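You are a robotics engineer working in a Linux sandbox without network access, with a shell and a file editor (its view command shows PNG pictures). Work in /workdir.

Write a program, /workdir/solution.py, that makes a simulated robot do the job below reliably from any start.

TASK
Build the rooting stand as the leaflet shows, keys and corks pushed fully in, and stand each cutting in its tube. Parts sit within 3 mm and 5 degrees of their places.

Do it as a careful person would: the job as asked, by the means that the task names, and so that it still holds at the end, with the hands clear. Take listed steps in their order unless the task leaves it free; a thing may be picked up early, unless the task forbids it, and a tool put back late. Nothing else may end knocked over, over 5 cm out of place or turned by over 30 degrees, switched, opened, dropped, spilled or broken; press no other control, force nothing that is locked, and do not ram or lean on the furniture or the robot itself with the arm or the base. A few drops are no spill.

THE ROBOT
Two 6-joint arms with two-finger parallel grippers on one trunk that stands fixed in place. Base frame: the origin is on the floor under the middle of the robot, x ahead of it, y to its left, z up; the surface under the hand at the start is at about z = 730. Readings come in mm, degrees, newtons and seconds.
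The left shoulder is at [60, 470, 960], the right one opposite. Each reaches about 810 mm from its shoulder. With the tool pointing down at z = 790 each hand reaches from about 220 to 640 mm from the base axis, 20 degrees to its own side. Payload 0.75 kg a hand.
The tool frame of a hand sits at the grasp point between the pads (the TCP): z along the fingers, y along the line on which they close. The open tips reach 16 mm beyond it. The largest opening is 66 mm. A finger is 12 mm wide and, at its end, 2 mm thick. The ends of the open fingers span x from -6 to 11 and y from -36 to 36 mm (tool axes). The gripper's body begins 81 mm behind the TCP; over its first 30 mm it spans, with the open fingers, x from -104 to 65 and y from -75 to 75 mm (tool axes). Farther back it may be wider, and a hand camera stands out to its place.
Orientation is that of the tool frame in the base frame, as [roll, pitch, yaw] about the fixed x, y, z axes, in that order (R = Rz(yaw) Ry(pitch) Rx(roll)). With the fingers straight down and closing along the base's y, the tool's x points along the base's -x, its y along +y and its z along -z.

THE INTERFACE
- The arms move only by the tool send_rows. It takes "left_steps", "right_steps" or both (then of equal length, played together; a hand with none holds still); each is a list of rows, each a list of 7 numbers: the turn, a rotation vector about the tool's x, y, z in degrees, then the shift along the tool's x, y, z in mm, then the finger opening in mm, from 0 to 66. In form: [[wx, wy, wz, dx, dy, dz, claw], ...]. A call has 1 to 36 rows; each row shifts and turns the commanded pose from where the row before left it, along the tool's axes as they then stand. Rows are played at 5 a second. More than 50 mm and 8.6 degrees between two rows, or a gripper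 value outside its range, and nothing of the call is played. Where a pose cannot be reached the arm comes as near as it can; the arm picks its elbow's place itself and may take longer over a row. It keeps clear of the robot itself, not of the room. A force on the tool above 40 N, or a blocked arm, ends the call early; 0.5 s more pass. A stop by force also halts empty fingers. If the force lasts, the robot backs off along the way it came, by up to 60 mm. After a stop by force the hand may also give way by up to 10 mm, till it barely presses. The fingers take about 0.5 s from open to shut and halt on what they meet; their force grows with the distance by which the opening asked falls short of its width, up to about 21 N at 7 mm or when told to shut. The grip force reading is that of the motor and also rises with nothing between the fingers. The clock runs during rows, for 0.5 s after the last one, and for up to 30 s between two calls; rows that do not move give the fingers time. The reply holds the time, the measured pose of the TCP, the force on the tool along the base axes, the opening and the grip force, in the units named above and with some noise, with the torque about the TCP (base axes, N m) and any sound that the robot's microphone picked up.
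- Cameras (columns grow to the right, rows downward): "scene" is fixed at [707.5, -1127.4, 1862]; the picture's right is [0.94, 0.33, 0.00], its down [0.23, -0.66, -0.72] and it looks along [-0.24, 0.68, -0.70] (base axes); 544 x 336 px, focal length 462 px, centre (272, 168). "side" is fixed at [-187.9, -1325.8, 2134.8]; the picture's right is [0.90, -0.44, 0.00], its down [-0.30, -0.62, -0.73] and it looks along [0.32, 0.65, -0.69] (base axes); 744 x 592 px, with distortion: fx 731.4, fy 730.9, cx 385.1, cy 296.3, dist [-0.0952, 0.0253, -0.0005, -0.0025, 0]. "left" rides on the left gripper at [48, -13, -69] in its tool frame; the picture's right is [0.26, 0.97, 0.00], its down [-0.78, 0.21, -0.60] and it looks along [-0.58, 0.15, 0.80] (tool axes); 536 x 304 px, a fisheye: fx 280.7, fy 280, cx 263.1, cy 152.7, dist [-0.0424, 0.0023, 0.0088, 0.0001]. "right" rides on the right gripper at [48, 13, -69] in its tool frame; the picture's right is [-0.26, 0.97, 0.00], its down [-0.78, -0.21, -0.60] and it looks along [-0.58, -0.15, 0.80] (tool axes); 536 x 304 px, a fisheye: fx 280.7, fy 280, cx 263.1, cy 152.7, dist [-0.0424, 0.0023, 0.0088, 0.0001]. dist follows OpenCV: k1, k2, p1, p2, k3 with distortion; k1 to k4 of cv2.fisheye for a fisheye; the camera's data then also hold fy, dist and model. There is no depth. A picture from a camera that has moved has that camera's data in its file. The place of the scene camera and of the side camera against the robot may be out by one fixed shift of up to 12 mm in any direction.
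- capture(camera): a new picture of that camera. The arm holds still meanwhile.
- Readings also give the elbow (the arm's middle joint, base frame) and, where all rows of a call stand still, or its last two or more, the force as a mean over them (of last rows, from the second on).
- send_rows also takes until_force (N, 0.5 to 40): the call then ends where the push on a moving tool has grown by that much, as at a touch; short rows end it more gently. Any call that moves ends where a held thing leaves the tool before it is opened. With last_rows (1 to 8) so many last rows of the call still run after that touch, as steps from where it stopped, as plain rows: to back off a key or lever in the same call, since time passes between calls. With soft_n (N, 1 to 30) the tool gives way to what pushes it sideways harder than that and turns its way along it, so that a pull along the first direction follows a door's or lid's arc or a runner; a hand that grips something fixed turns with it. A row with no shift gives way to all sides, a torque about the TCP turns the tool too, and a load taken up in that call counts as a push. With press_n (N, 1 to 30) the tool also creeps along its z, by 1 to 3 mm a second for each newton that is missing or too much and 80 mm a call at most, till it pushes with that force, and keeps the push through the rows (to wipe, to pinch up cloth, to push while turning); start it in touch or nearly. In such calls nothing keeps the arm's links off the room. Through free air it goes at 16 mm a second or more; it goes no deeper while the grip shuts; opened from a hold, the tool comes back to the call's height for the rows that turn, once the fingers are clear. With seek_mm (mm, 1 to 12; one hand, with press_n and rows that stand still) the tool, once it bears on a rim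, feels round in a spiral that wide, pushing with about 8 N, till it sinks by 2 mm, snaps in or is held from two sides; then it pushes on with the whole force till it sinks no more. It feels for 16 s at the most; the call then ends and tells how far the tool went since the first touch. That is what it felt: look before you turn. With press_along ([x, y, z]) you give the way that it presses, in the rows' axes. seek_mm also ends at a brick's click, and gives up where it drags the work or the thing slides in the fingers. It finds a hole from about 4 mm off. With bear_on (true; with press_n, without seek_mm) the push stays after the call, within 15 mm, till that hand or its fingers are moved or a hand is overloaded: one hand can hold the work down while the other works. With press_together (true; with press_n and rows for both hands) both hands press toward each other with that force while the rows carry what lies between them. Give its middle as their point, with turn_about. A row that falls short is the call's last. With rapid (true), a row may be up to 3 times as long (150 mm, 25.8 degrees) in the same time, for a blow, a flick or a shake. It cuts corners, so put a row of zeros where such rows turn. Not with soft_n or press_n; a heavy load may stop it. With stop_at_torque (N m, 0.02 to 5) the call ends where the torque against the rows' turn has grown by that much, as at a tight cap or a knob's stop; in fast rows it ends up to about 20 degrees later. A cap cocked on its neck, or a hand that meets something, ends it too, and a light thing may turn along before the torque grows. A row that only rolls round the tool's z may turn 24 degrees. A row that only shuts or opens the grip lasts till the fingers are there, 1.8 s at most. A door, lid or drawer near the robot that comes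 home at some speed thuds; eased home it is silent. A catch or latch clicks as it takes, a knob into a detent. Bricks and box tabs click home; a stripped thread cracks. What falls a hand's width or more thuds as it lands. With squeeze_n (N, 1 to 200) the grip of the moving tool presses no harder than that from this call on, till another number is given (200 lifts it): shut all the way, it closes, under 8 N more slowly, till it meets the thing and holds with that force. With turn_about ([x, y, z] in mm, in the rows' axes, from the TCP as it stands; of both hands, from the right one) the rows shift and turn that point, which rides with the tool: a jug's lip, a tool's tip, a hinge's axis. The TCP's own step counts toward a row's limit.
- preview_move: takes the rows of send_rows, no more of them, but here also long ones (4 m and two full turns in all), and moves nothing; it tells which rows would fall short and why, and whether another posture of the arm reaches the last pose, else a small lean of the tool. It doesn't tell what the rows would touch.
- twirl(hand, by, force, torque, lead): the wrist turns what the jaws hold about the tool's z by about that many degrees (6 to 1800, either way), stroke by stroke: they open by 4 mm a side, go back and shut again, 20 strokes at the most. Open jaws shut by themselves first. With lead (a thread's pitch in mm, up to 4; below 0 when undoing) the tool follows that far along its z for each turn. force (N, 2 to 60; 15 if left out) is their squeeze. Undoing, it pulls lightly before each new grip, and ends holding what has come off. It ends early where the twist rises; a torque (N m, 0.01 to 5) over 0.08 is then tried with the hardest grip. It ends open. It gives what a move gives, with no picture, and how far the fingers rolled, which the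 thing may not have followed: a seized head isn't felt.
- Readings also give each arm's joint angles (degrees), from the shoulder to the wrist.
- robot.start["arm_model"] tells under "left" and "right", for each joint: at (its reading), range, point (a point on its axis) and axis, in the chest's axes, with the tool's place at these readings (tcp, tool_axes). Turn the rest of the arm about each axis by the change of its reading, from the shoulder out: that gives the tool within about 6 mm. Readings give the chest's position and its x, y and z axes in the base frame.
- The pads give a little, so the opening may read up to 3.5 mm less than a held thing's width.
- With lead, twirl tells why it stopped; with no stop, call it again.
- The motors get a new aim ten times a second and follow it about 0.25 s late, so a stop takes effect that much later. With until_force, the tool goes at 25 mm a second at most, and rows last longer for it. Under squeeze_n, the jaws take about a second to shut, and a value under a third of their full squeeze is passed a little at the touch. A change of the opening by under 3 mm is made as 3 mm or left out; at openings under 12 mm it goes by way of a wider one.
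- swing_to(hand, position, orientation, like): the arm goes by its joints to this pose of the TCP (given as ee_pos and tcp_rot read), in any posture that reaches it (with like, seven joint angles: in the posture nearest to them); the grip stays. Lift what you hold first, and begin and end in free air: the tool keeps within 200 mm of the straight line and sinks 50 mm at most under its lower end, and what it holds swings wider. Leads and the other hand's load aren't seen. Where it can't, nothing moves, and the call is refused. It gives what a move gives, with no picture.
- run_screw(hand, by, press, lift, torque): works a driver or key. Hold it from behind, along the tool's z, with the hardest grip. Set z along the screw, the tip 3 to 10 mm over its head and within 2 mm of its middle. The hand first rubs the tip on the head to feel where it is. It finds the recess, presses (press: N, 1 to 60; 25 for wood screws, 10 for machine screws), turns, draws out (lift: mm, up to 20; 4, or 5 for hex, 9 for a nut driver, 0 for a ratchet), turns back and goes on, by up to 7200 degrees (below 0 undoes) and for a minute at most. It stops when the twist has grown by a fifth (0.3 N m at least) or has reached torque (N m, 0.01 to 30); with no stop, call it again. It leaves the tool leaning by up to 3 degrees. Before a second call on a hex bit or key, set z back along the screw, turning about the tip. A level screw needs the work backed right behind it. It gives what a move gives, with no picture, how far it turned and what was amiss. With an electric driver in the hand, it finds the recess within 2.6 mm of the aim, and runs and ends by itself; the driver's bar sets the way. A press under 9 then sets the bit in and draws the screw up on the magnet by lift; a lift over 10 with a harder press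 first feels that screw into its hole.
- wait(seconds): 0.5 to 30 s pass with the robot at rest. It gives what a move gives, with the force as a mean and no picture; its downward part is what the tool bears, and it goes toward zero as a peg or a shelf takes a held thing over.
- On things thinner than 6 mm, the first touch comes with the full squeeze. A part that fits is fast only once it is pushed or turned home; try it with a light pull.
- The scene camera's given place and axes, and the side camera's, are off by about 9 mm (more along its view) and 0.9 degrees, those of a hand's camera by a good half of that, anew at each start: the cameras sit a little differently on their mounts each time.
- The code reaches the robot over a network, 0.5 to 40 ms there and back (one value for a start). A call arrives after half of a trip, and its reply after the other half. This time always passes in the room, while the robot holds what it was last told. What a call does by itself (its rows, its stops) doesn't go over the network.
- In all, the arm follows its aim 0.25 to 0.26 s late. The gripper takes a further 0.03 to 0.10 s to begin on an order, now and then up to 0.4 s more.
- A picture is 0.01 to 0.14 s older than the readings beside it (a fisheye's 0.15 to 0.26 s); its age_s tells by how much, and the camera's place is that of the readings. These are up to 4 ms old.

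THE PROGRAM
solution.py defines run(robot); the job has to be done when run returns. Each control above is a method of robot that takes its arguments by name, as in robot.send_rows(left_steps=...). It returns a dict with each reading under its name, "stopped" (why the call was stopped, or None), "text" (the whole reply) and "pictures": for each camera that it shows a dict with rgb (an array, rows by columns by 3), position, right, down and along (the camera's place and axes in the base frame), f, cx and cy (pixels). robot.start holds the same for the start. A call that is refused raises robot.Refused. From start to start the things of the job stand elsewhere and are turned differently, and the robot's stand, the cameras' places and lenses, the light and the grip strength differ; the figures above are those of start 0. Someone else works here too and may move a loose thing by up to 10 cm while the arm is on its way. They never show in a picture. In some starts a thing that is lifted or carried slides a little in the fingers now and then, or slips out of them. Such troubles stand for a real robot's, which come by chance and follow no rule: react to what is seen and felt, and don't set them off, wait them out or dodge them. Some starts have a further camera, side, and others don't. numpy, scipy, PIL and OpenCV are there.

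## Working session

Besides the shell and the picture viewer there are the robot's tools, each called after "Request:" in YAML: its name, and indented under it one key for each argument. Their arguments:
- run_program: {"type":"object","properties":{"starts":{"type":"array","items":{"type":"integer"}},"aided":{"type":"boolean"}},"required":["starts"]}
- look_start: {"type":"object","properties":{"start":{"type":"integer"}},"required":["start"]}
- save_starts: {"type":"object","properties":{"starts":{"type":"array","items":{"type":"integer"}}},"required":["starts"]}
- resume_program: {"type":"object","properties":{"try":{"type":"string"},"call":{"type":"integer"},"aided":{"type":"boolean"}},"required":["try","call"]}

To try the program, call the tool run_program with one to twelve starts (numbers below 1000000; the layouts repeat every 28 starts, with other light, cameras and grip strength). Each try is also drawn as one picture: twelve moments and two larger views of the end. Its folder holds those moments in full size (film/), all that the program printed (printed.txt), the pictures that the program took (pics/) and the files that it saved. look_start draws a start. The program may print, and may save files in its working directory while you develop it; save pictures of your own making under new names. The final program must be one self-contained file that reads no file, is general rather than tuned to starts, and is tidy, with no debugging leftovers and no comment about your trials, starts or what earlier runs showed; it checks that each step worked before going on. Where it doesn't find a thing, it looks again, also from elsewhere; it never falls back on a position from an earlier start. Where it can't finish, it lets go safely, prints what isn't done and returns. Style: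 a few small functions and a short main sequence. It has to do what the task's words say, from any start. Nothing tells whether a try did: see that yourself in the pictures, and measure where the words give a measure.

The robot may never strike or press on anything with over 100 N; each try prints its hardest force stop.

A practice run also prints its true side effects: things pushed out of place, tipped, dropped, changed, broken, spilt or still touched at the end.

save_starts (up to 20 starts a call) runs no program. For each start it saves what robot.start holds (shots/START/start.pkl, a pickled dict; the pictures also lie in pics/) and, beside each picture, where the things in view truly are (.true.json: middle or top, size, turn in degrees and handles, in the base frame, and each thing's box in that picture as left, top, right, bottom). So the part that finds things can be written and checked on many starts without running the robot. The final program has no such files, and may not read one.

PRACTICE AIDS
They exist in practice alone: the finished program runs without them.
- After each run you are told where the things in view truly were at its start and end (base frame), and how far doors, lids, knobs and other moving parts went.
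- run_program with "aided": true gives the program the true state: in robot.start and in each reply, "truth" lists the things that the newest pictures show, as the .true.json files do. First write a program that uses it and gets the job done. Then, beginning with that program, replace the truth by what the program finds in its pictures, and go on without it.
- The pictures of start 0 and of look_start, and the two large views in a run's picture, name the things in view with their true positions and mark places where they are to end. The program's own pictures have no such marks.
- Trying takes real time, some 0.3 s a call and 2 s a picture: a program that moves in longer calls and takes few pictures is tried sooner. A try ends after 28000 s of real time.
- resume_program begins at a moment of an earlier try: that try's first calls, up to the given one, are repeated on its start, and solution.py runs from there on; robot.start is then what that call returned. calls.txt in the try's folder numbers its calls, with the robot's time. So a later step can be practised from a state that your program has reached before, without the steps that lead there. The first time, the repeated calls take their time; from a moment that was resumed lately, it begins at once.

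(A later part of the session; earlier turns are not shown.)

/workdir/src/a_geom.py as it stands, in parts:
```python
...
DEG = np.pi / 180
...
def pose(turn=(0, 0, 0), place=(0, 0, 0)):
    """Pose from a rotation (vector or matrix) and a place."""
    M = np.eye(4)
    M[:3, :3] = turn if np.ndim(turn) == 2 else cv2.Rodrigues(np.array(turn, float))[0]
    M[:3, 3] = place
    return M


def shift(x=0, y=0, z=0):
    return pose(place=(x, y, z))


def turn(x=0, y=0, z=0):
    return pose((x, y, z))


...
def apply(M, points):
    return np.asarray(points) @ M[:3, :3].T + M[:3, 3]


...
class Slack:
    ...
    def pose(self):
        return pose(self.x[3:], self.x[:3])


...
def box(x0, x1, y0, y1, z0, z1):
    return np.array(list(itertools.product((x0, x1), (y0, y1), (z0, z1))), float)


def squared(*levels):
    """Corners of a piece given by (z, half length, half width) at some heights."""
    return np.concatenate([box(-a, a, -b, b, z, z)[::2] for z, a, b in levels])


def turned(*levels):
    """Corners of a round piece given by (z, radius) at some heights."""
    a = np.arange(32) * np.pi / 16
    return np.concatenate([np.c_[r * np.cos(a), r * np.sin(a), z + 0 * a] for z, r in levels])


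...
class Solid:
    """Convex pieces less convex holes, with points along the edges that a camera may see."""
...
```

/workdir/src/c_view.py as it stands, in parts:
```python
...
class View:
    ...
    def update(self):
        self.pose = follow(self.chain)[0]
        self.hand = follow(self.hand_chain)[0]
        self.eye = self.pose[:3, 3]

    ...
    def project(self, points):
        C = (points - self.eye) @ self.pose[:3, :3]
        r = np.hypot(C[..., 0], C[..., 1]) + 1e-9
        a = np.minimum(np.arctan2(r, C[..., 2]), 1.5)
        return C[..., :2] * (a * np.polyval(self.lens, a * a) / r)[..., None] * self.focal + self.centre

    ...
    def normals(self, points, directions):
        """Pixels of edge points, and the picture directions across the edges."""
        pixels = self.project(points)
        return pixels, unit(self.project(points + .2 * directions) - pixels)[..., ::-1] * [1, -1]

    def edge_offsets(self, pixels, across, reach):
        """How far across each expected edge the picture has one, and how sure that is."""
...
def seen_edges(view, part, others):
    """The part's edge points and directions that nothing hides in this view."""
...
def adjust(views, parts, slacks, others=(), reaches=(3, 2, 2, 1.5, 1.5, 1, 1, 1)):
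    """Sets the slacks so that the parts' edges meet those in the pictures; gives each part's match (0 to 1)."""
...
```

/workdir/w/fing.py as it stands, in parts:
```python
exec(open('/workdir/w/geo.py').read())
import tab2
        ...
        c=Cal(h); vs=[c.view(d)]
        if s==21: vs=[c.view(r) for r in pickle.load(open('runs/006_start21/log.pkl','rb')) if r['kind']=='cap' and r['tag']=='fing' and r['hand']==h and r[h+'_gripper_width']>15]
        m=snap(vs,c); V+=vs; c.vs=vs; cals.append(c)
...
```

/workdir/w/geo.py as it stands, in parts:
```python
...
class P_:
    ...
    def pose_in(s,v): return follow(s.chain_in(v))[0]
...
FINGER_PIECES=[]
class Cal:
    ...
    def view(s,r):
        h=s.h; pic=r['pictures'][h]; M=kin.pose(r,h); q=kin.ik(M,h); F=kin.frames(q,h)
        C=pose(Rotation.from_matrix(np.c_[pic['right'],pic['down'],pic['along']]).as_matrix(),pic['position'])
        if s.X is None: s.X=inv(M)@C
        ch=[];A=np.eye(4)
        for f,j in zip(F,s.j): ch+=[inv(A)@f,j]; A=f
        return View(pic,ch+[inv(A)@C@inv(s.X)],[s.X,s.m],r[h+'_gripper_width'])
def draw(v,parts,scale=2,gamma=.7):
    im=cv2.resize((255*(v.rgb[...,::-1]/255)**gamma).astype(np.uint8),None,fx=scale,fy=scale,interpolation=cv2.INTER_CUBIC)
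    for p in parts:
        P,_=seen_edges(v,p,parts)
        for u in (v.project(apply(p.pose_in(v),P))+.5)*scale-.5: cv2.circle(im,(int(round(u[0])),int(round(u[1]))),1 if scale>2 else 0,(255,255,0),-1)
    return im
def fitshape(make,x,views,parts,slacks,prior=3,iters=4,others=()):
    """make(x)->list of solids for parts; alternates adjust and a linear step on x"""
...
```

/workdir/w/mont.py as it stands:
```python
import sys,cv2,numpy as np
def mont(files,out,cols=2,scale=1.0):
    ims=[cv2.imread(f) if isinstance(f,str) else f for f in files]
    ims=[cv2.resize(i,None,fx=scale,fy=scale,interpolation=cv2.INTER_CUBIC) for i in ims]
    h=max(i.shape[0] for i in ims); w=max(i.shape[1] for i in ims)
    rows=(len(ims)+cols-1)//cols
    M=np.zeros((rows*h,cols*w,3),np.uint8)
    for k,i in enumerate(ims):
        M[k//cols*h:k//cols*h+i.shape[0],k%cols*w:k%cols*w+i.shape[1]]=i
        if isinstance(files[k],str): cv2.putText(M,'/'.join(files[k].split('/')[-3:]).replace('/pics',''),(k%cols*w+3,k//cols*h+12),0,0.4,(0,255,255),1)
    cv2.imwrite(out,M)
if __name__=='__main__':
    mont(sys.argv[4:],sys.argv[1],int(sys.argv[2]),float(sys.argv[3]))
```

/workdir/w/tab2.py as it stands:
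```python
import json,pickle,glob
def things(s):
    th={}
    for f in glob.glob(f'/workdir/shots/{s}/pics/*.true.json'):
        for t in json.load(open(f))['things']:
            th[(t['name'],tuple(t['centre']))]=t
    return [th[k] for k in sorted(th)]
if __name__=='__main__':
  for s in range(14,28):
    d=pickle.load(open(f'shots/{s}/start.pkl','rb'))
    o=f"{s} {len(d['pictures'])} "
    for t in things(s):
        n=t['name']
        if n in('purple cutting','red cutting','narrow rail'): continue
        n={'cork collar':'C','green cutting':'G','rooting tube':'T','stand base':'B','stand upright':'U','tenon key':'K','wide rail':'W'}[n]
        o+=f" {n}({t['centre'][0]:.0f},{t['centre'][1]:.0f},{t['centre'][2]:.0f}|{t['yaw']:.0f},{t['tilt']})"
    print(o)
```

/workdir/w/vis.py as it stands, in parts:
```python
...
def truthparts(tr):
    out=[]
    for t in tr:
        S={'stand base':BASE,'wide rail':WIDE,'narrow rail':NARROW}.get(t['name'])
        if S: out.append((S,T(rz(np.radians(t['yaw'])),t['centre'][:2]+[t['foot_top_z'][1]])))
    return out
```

View /workdir/w/a.png

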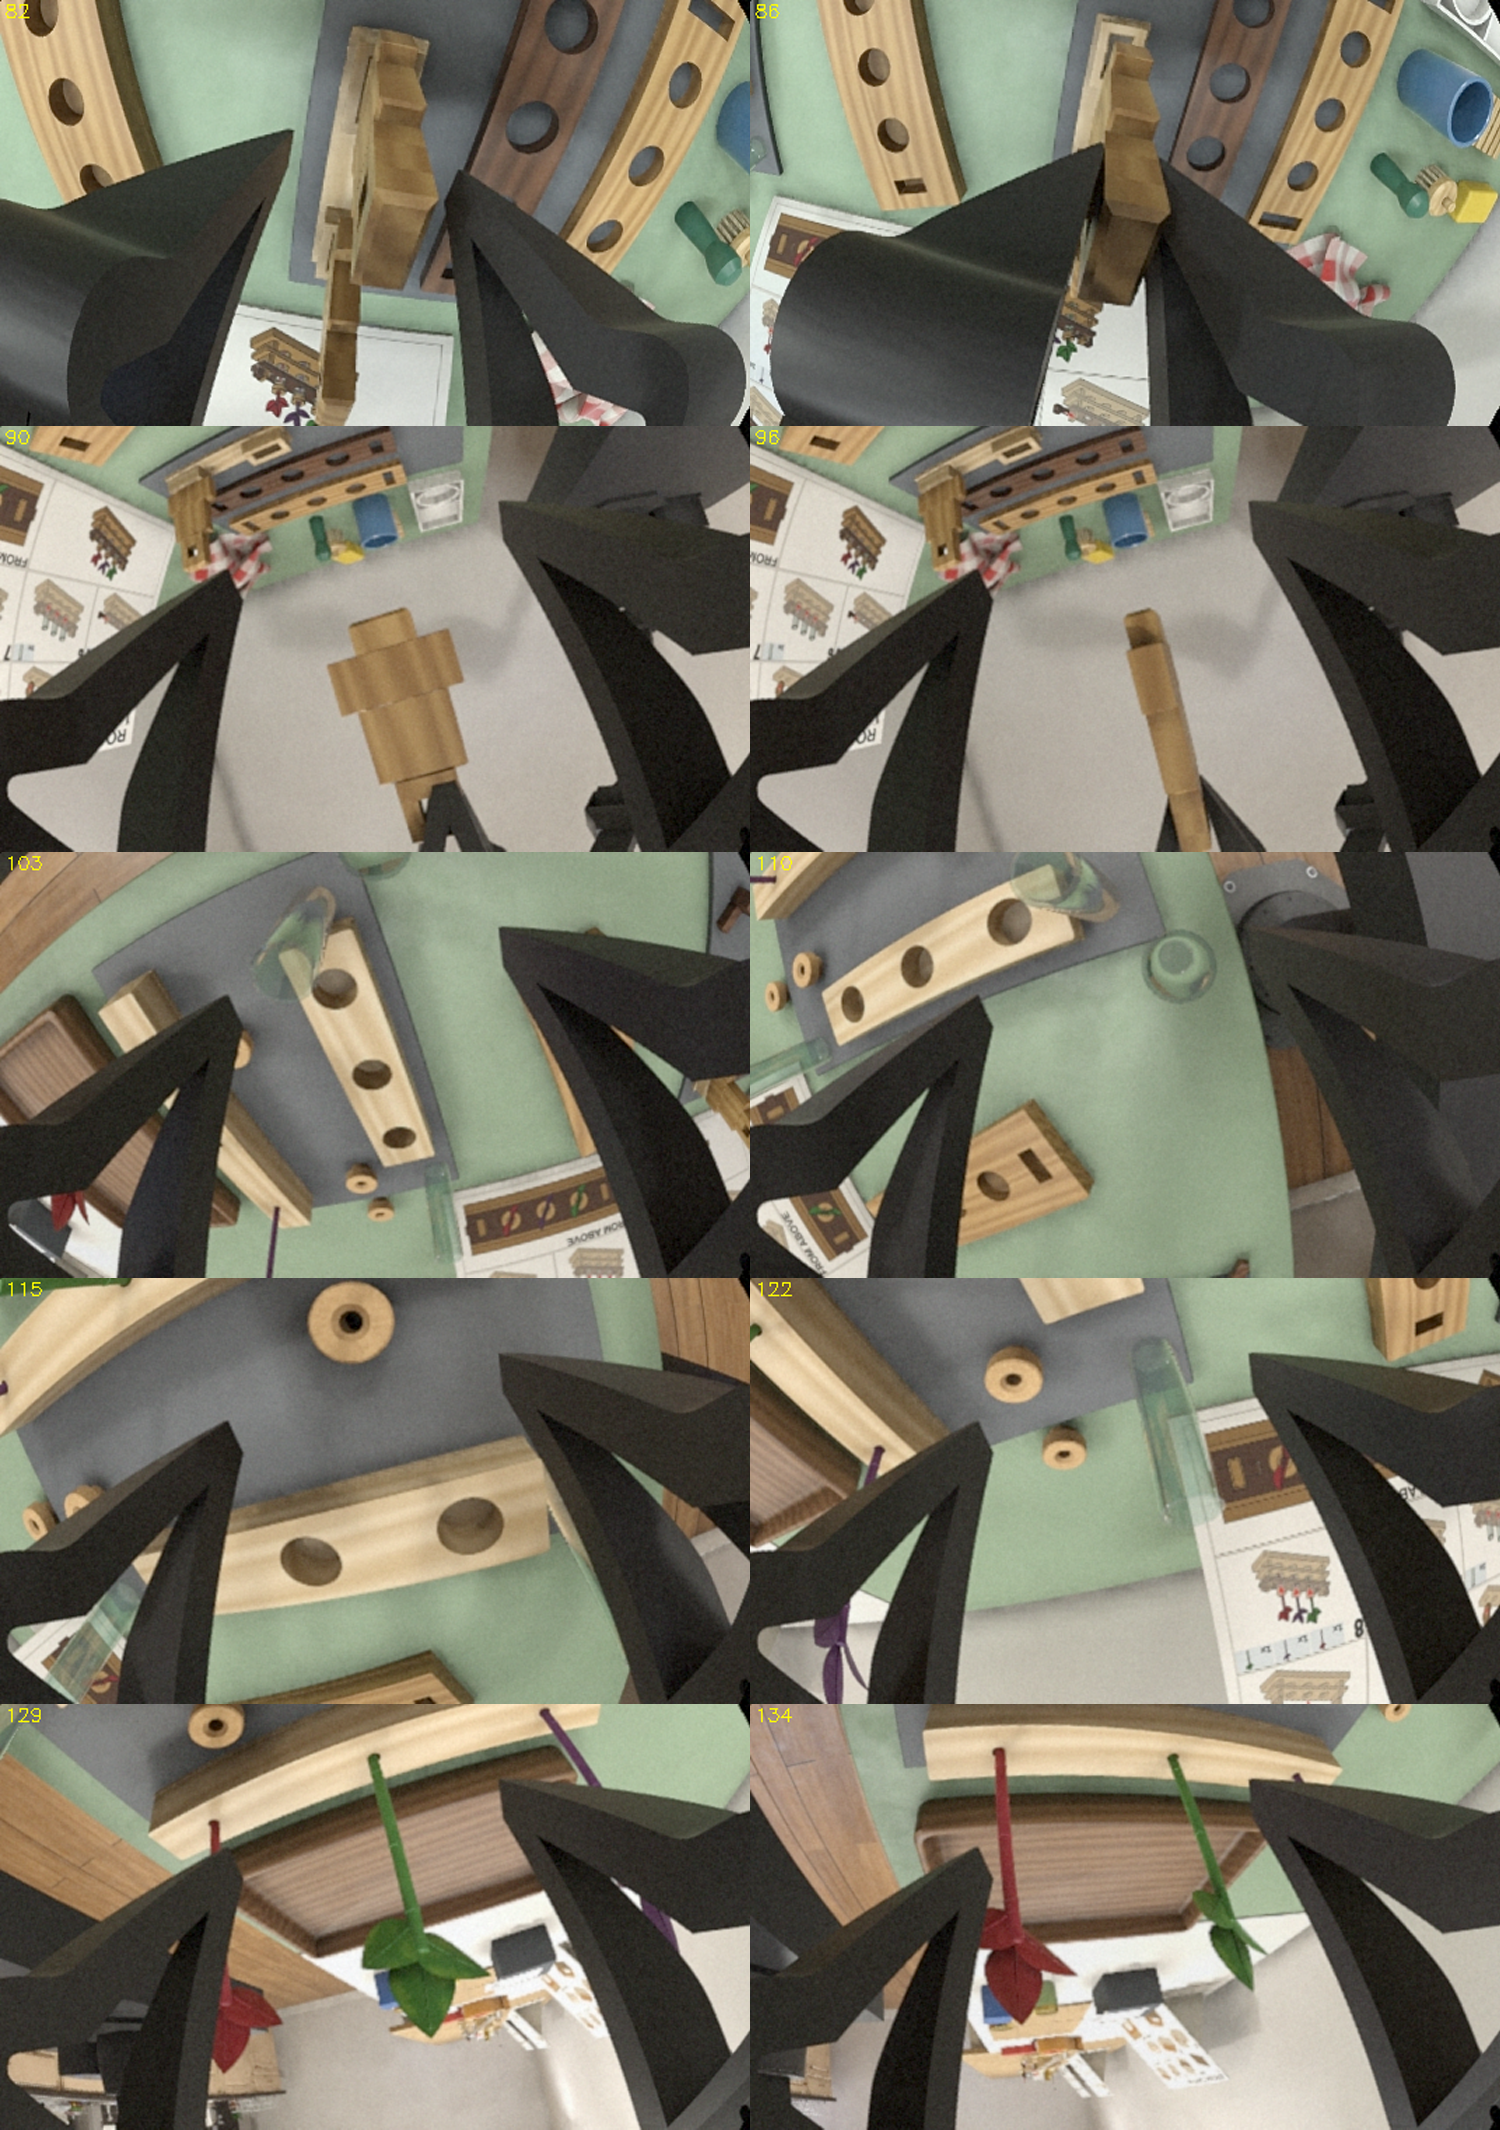

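```bash
cd /workdir; cat > w/m1.py <<'E'
exec(open('/workdir/w/geo.py').read())
import tab2,vis
for t in tab2.things(21): print(t['name'],t['centre'],t['size'],t['yaw'],t['tilt'],t['foot_top_z'])
def plate(w,t,s,dep=12): return Solid([box(-115,115,-w/2,w/2,-t,0)],[turned((-dep,13.4),(1,13.4))+[x,0,0] for x in(-52,0,52)]+[box(x-6.5,x+6.5,-s/2,s/2,-15,1) for x in(-95,95)])
SOL={'stand base':plate(76,20,26.6),'wide rail':plate(54,10,38.6),'narrow rail':plate(44,10,26.6)}
def upright(x):
    t,w0,z0,w1,z1,w2,z2,w3,z3,c,c2,hw,h0,h1=x
    return Solid([squared((0,t-c,w0-c),(c2,t,w0),(z0+1,t,w0)),box(-t,t,-w1,w1,z0,z1),box(-t,t,-w2,w2,z1-1,z2),squared((z2-1,t,w3),(z3-c2,t,w3),(z3,t-c,w3-c))],[box(-9,9,-hw,hw,h0,h1)])
UX=[6,13,13,26,35,19,69,13,101,1.5,3,5.5,79,90]
L=pickle.load(open('runs/006_start21/log.pkl','rb'))
parts=[P_(SOL[t['name']],pose((0,0,t['yaw']*DEG),t['centre'][:2]+[t['foot_top_z'][1]]),[.5,.5,.01],[.01,.01,.5]) for t in tab2.things(21) if t['name'] in SOL]
ups=[P_(upright(UX),pose((0,0,t['yaw']*DEG),t['centre'][:2]+[t['foot_top_z'][0]]),[.5,.5,.3],1) for t in tab2.things(21) if t['name']=='stand upright']
def finger(x):
    xa,za,xb,zb,y0,t0,xi0,xi1,yi,yo=x
    return np.array([[xa,y0,za],[xb,y0,zb],[xa,y0+t0,za],[xb,y0+t0,zb],[xi0,yi,-30],[xi1,yi,-30],[xi0,yo,-30],[xi1,yo,-30]])
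FINGER_PIECES+=[finger([9.6,14.0,-0.55,14.7,-0.65,0.6,-16.0,17.8,3.45,20.5]),box(-27,25,0,28,-60,-30)]
def coarse(c,vs,parts):
    # roll and pitch search by edge match
    best=[]
    for r in np.arange(-5,5.1,1.):
      for p in np.arange(-4,4.1,1):
       for w in np.arange(-3,3.1,1):
        c.j[5].x[5]=r*DEG; c.m.x[3]=w*DEG; c.j[4].x[4]=p*DEG; sc=0
        for v in vs:
            v.update()
            if not hasattr(v,'E'): v.E=[np.concatenate(a)[::4] for a in zip(*[(apply(q.M,P),D@q.M[:3,:3].T) for q in parts for P,D in [seen_edges(v,q,parts)]])]
            if len(v.E[0])>5:
                px,n=v.normals(*v.E); sc+=v.edge_offsets(px,n,2.5)[1].sum()
        best.append((sc,r,p,w))
    sc,r,p,w=max(best); print(max(best)); c.j[5].x[5]=r*DEG; c.m.x[3]=w*DEG; c.j[4].x[4]=p*DEG
    for v in vs: v.update()
V={};cal={}
for h,idx in(('left',(2,41,45,50,54,60,66,70,74,79,82,86)),('right',(4,90,103,110,115,122,129,134,138))):
    c=cal[h]=Cal(h); vs=[c.view(L[i]) for i in idx]; V.update(zip(idx,vs)); coarse(c,vs[:4],parts)
    print(adjust(vs,parts,c.j+[c.m],others=ups,reaches=(5,5,4,3,3,2,2,2,1.5)).values())
    print(adjust(vs,parts,c.j+[c.m]+[v.hand_slack for v in vs],others=ups).values(),[(j.x[3:].sum()/DEG).round(2) for j in c.j],c.m.x)
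if __name__=='__main__':
    vs=[V[i] for i in(41,45,50,54,79,82)]
    x,sd=fitshape(lambda x:[upright(x)]*2,UX,vs,ups,[p.slack for p in ups]+[v.hand_slack for v in vs],iters=8,others=parts)
    print(x,sd)
    mont([draw(V[i],parts+ups,1.5) for i in(41,54,103,110)],'w/a.png',2)
E
time python3 w/m1.py
```

```text
cork collar [373.0, -218.0, 748.0] [29.0, 29.0, 21.0] 175.0 0 [738.0, 759.0]
cork collar [547.0, -184.0, 748.0] [29.0, 29.0, 21.0] 11.0 0 [738.0, 759.0]
cork collar [622.0, -188.0, 740.0] [29.0, 29.0, 21.0] 38.0 0 [730.0, 751.0]
green cutting [437.0, -269.0, 830.0] [53.0, 12.0, 174.0] -30.0 1 [742.0, 917.0]
narrow rail [470.0, 274.0, 743.0] [230.0, 44.0, 10.0] 0.0 0 [738.0, 748.0]
purple cutting [538.0, -265.0, 832.0] [58.0, 9.0, 177.0] -30.0 2 [742.0, 921.0]
red cutting [342.0, -270.0, 829.0] [50.0, 11.0, 172.0] -30.0 2 [742.0, 916.0]
rooting tube [274.0, -84.0, 780.0] [26.0, 26.0, 100.0] -13.0 0 [730.0, 830.0]
rooting tube [306.0, -129.0, 788.0] [26.0, 26.0, 100.0] -105.0 0 [738.0, 838.0]
rooting tube [573.0, -117.0, 788.0] [26.0, 26.0, 100.0] -3.0 0 [738.0, 838.0]
stand base [492.0, 43.0, 740.0] [230.0, 76.0, 20.0] 15.0 0 [730.0, 750.0]
stand upright [468.0, 202.0, 794.0] [12.0, 52.0, 101.0] -90.0 0 [743.0, 844.0]
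stand upright [556.0, 202.0, 794.0] [12.0, 52.0, 101.0] -90.0 0 [743.0, 844.0]
tenon key [288.0, 169.0, 749.0] [45.0, 14.0, 22.0] -119.0 0 [738.0, 760.0]
tenon key [373.0, 195.0, 749.0] [45.0, 14.0, 22.0] -47.0 0 [738.0, 760.0]
wide rail [470.0, 354.0, 743.0] [230.0, 54.0, 10.0] 0.0 0 [738.0, 748.0]
(np.float64(494.07667754734086), np.float64(3.0), np.float64(-1.0), np.float64(0.0))
dict_values([np.float64(0.7190512969009646), np.float64(0.7230446487459193), np.float64(0.6769613562894046)])
dict_values([np.float64(0.7837203128212761), np.float64(0.7940455499741232), np.float64(0.8192023675342514)]) [np.float64(-0.37), np.float64(-0.1), np.float64(0.45), np.float64(0.43), np.float64(-1.12), np.float64(2.85)] [-1.72 -3.22  3.5  -0.    0.01  0.01]
(np.float64(286.05649058343425), np.float64(3.0), np.float64(0.0), np.float64(-2.0))
dict_values([np.float64(0.6379170561516545), np.float64(0.6545465056404233), np.float64(0.6281128073331513)])
dict_values([np.float64(0.7105600776561586), np.float64(0.7191157569728185), np.float64(0.766131694952119)]) [np.float64(0.42), np.float64(0.22), np.float64(-0.59), np.float64(-1.13), np.float64(-0.07), np.float64(4.42)] [ 2.88  8.91  5.16  0.   -0.   -0.  ]
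[  5.97  12.68  14.53  25.89  36.5   18.91  69.14  12.95 100.43   0.02   1.37   5.74  80.26  90.  ] [0.02 0.11 0.17 0.06 0.13 0.05 0.13 0.05 0.06 0.04 0.59 0.31 0.6  3.  ]
real	0m8.666s
user	0m8.709s
sys	0m0.120s
```

View /workdir/w/a.png

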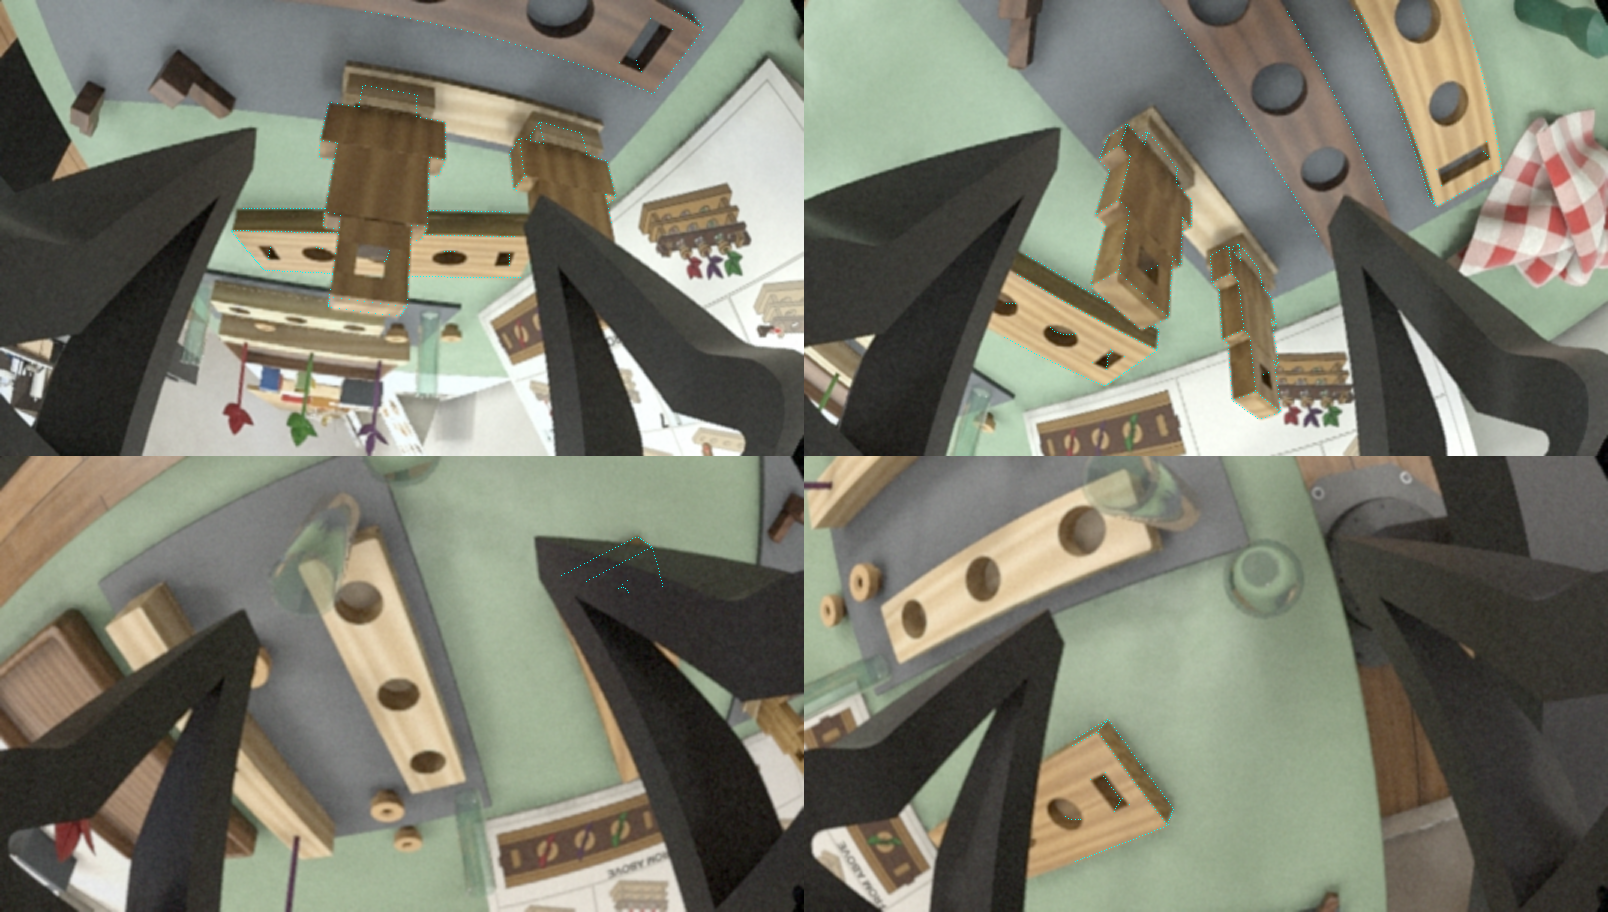

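```bash
cd /workdir; sed -i 's/turned((-dep,13.4),(1,13.4))/turned((-min(dep,t),13.4),(0,13.4))/; s/box(x-6.5,x+6.5,-s\/2,s\/2,-15,1)/box(x-6.5,x+6.5,-s\/2,s\/2,-min(15,t),0)/; s/box(-9,9,-hw,hw,h0,h1)/box(-t,t,-hw,hw,h0,h1)/' w/m1.py
cat > w/m2.py <<'E'
__name__='x'; exec(open('/workdir/w/m1.py').read())
def ortho(v,M,xr,yr,ppm=5,gamma=.7):
    x,y=np.meshgrid(np.arange(*xr,1/ppm),np.arange(yr[1],yr[0],-1/ppm)); uv=v.project(apply(M,np.stack([x,y,0*x],-1))).astype(np.float32)
    im=cv2.remap((255*(v.rgb[...,::-1]/255)**gamma).astype(np.uint8),uv[...,0],uv[...,1],cv2.INTER_CUBIC)
    for t in range(int(np.ceil(xr[0]/10))*10,int(xr[1]),10):
        X=int((t-xr[0])*ppm); cv2.line(im,(X,0),(X,8),(255,255,0)); cv2.putText(im,str(t),(X-8,18),0,.3,(255,255,0))
    for t in range(int(np.ceil(yr[0]/10))*10,int(yr[1]),10):
        Y=int((yr[1]-t)*ppm); cv2.line(im,(0,Y),(8,Y),(255,255,0)); cv2.putText(im,str(t),(10,Y+3),0,.3,(255,255,0))
    return im
def crop(v,parts,c,r=45,scale=4):
    im=draw(v,parts,scale); u=(v.project(np.array(c,float))*scale).astype(int); im=cv2.copyMakeBorder(im,*[r*scale]*4,0)
    return im[max(u[1],0):max(u[1],0)+2*r*scale,max(u[0],0):max(u[0],0)+2*r*scale]
E
cat > w/m3.py <<'E'
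exec(open('/workdir/w/m2.py').read())
vs=[V[i] for i in(41,45,50,54,79,82)]
x,sd=fitshape(lambda x:[upright(x)]*2,UX,vs,ups,[p.slack for p in ups]+[v.hand_slack for v in vs],iters=8,others=parts); print(x,sd)
hp=[];hv=[]
for i in(90,93,96):
    v=V.get(i) or cal['right'].view(L[i]); t=[t for t in L[i]['truth'] if t['name']=='stand upright' and t['centre'][2]>850][0]; print(t)
    R=Rotation.from_euler('z',t['yaw']*DEG).as_matrix(); p=P_(upright(x),pose(R,t['centre'])@shift(z=-50.5),5,3); adjust([v],[p],[p.slack],reaches=(8,8,6,6,4,4,3,3,2,2,1,1)); hp.append(p); hv.append(v); print(p.slack.x)
for p,v in zip(hp[:1],hv):
    x2,sd=fitshape(lambda x:[upright(x)],x,[v],[p],[p.slack],iters=6,prior=np.r_[.01,1,2,.01,1,.01,.1,.01,.01,2,2,.01,.01,.01]); print(x2,sd)
Y=pose(np.array([[0,0,1],[1,0,0],[0,1,0.]]))
ims=[ortho(hv[0],hp[0].pose_in(0)@shift(x=6)@Y,(-35,35),(-8,105),5),ortho(V[41],ups[0].pose_in(0)@shift(x=-6)@Y,(-35,35),(-8,105),5),ortho(hv[2],hp[2].pose_in(0)@turn(z=np.pi/2)@shift(x=-13)@Y,(-20,20),(-8,105),5)]
def key(x):
    a,b,w,H,sw,sh,tw,th,tl=x
    return Solid([box(-a,b,-w,w,0,H),np.r_[box(b-1,a-tl,-sw,sw,0,sh),box(a,a,-tw,tw,sh-th-1,th)]])
KX=[22.5,-4.5,7,22,4.5,9,3.5,8,4]
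ks=[P_(key(KX),pose((0,0,t['yaw']*DEG),t['centre'][:2]+[t['foot_top_z'][0]]),[.5,.5,.1],[.01,.01,1]) for t in tab2.things(21) if t['name']=='tenon key']
vs=[V[i] for i in(41,54,60,66,70,74)]
x,sd=fitshape(lambda x:[key(x)]*2,KX,vs,ks,[p.slack for p in ks]+[v.hand_slack for v in vs],iters=8,others=parts+ups); print(x,sd)
mont(ims,'w/a.png',3)
mont([crop(V[i],ks,ks[k].M[:3,3]+[0,0,8],60,3) for i,k in((41,1),(60,1),(66,1),(70,1),(70,0),(74,0))],'w/b.png',3)
E
time python3 w/m3.py | tail -12
```

```text
(np.float64(410.3596776818409), np.float64(-5.0), np.float64(-1.0), np.float64(2.0))
dict_values([np.float64(0.6443228395452505), np.float64(0.46064555933896695), np.float64(0.5830441615694613)])
dict_values([np.float64(0.5868883297446869), np.float64(0.44802605529124806), np.float64(0.5686241572364756)]) [np.float64(0.19), np.float64(0.41), np.float64(0.2), np.float64(0.69), np.float64(-1.07), np.float64(-4.18)] [-3.87 -3.31 -3.97  0.01  0.    0.  ]
[  5.98  12.96  14.39  25.94  36.36  18.96  69.04  12.96 100.17  -0.05   3.82   5.56  80.    91.13] [0.02 0.12 0.17 0.06 0.13 0.05 0.12 0.04 0.06 0.04 2.84 0.1  0.17 0.2 ]
{'name': 'stand upright', 'centre': [384.0, 79.0, 1002.0], 'size': [12.0, 52.0, 101.0], 'yaw': -93.0, 'tilt': 3, 'foot_top_z': [950.0, 1054.0]}
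[-5.98  0.51 -0.7   0.06 -0.03 -0.02]
{'name': 'stand upright', 'centre': [383.0, 74.0, 1002.0], 'size': [12.0, 52.0, 101.0], 'yaw': -137.0, 'tilt': 3, 'foot_top_z': [950.0, 1054.0]}
[-7.39 -7.38 -0.15  0.03 -0.    0.01]
{'name': 'stand upright', 'centre': [380.0, 73.0, 1003.0], 'size': [12.0, 52.0, 101.0], 'yaw': 178.0, 'tilt': 2, 'foot_top_z': [951.0, 1054.0]}
[-1.88  3.22 -4.78 -0.05  0.11  0.01]
[  5.98  12.85  14.27  25.94  37.    18.96  69.04  12.95 100.17   1.04   4.43   5.56  80.    91.13] [0.01 0.25 0.22 0.01 0.46 0.01 0.1  0.01 0.01 0.64 1.6  0.01 0.01 0.01]
[22.26 -5.77  6.75 21.68  5.04  9.85  2.75  8.23  1.19] [0.04 0.06 0.03 0.08 0.04 0.09 0.57 0.49 0.11]
real	0m10.661s
user	0m10.720s
sys	0m0.148s
```

View /workdir/w/a.png

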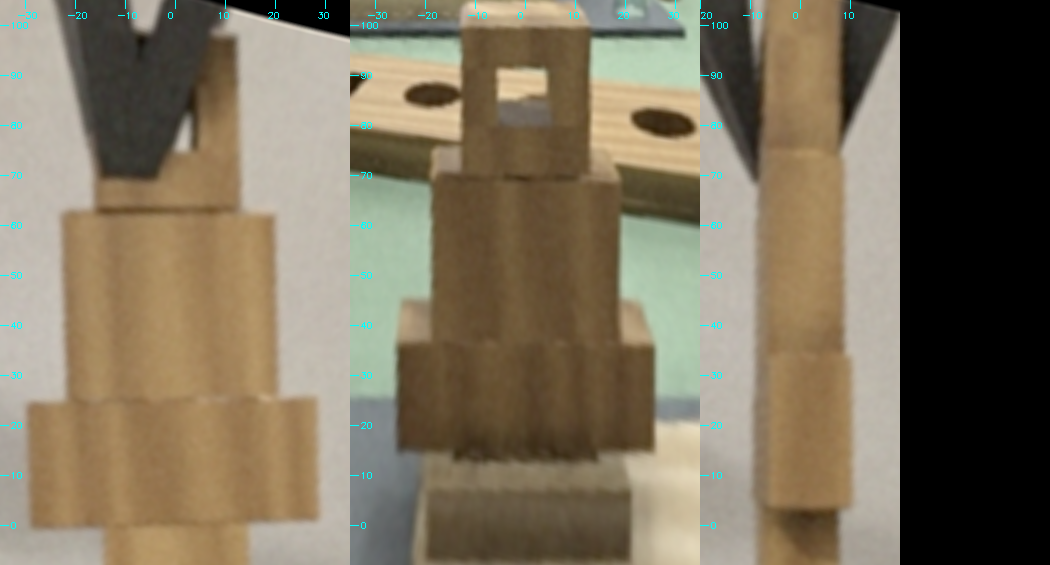

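View /workdir/w/b.png

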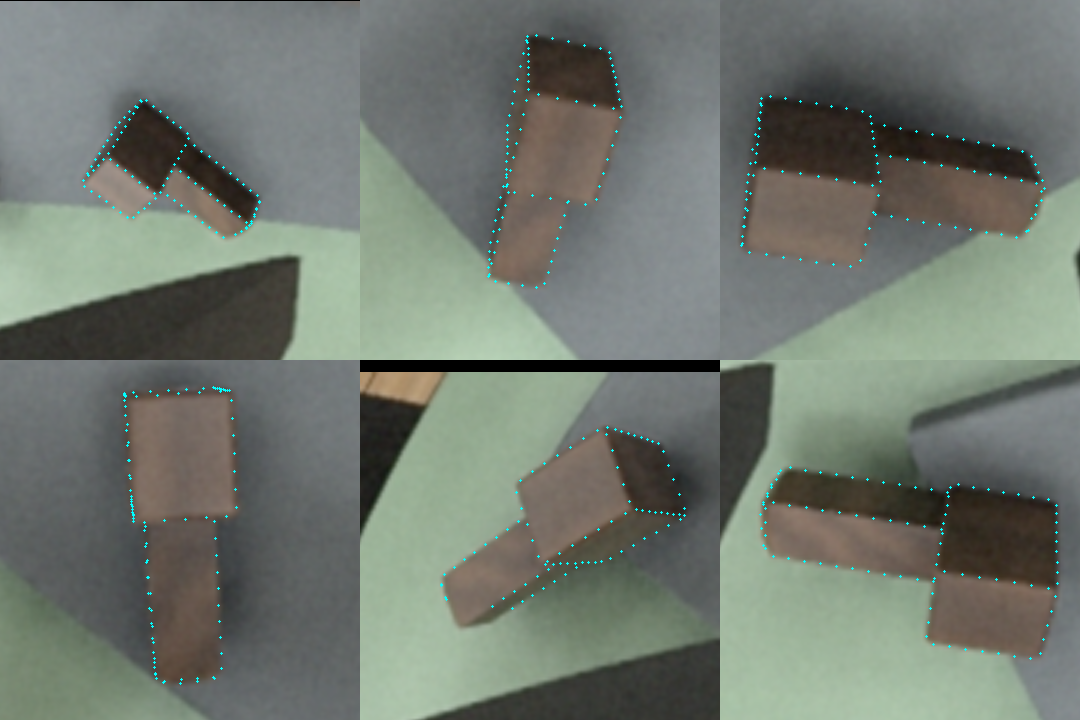

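```bash
cd /workdir
cat > w/m4.py <<'E'
src=open('/workdir/w/m2.py').read().replace("open('/workdir/w/m1.py').read()","open('/workdir/w/m1.py').read().replace('coarse(c,vs[:4],parts)','c.j[5].x[5]=(3 if h==\"left\" else 4.2)*DEG; c.j[4].x[4]=(-1 if h==\"left\" else 0)*DEG; c.m.x[:3]=(0,0,0) if h==\"left\" else (2.9,8.9,5.2); [v.update() for v in vs]')")
exec(src)
if __name__=='x' and len(sys.argv)>1:
    ims=[ortho(V[i],shift(z=z),xr,yr,1.7) for i,z,xr,yr in((103,738,(230,650),(-330,-70)),(103,768,(230,650),(-330,-70)),(134,778,(230,650),(-330,-70)),(122,738,(230,650),(-330,-70)),(50,738,(230,650),(140,400)),(45,738,(230,650),(140,400)),(86,738,(230,650),(140,400)),(74,738,(230,650),(140,400)))]
    mont(ims,'w/a.png',2)
E
python3 w/m4.py 1 | tail -4; python3 - <<'E'
import sys; sys.path.insert(0,'/workdir/w')
from mont import mont
import cv2
ims=[cv2.imread(f'/workdir/shots/{s}/pics/000_scene.png')[90:260,130:440] for s in range(28)]
mont(ims,'/workdir/w/b.png',5,1)
E
```

```text
dict_values([np.float64(0.720240796783269), np.float64(0.7295739821245014), np.float64(0.6848806979208039)])
dict_values([np.float64(0.7933785209409784), np.float64(0.809789748482857), np.float64(0.8271224957697355)]) [np.float64(-0.51), np.float64(-0.11), np.float64(0.55), np.float64(0.5), np.float64(-1.24), np.float64(2.76)] [-0.93 -3.12  3.36 -0.01  0.    0.  ]
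dict_values([np.float64(0.7561390152061438), np.float64(0.735356417958874), np.float64(0.7446953516187957)])
dict_values([np.float64(0.7646354604597756), np.float64(0.7458903374221153), np.float64(0.7915141388829051)]) [np.float64(0.59), np.float64(0.25), np.float64(-0.46), np.float64(-1.16), np.float64(-0.27), np.float64(4.87)] [ 2.01  6.25  5.57 -0.01 -0.    0.  ]
```

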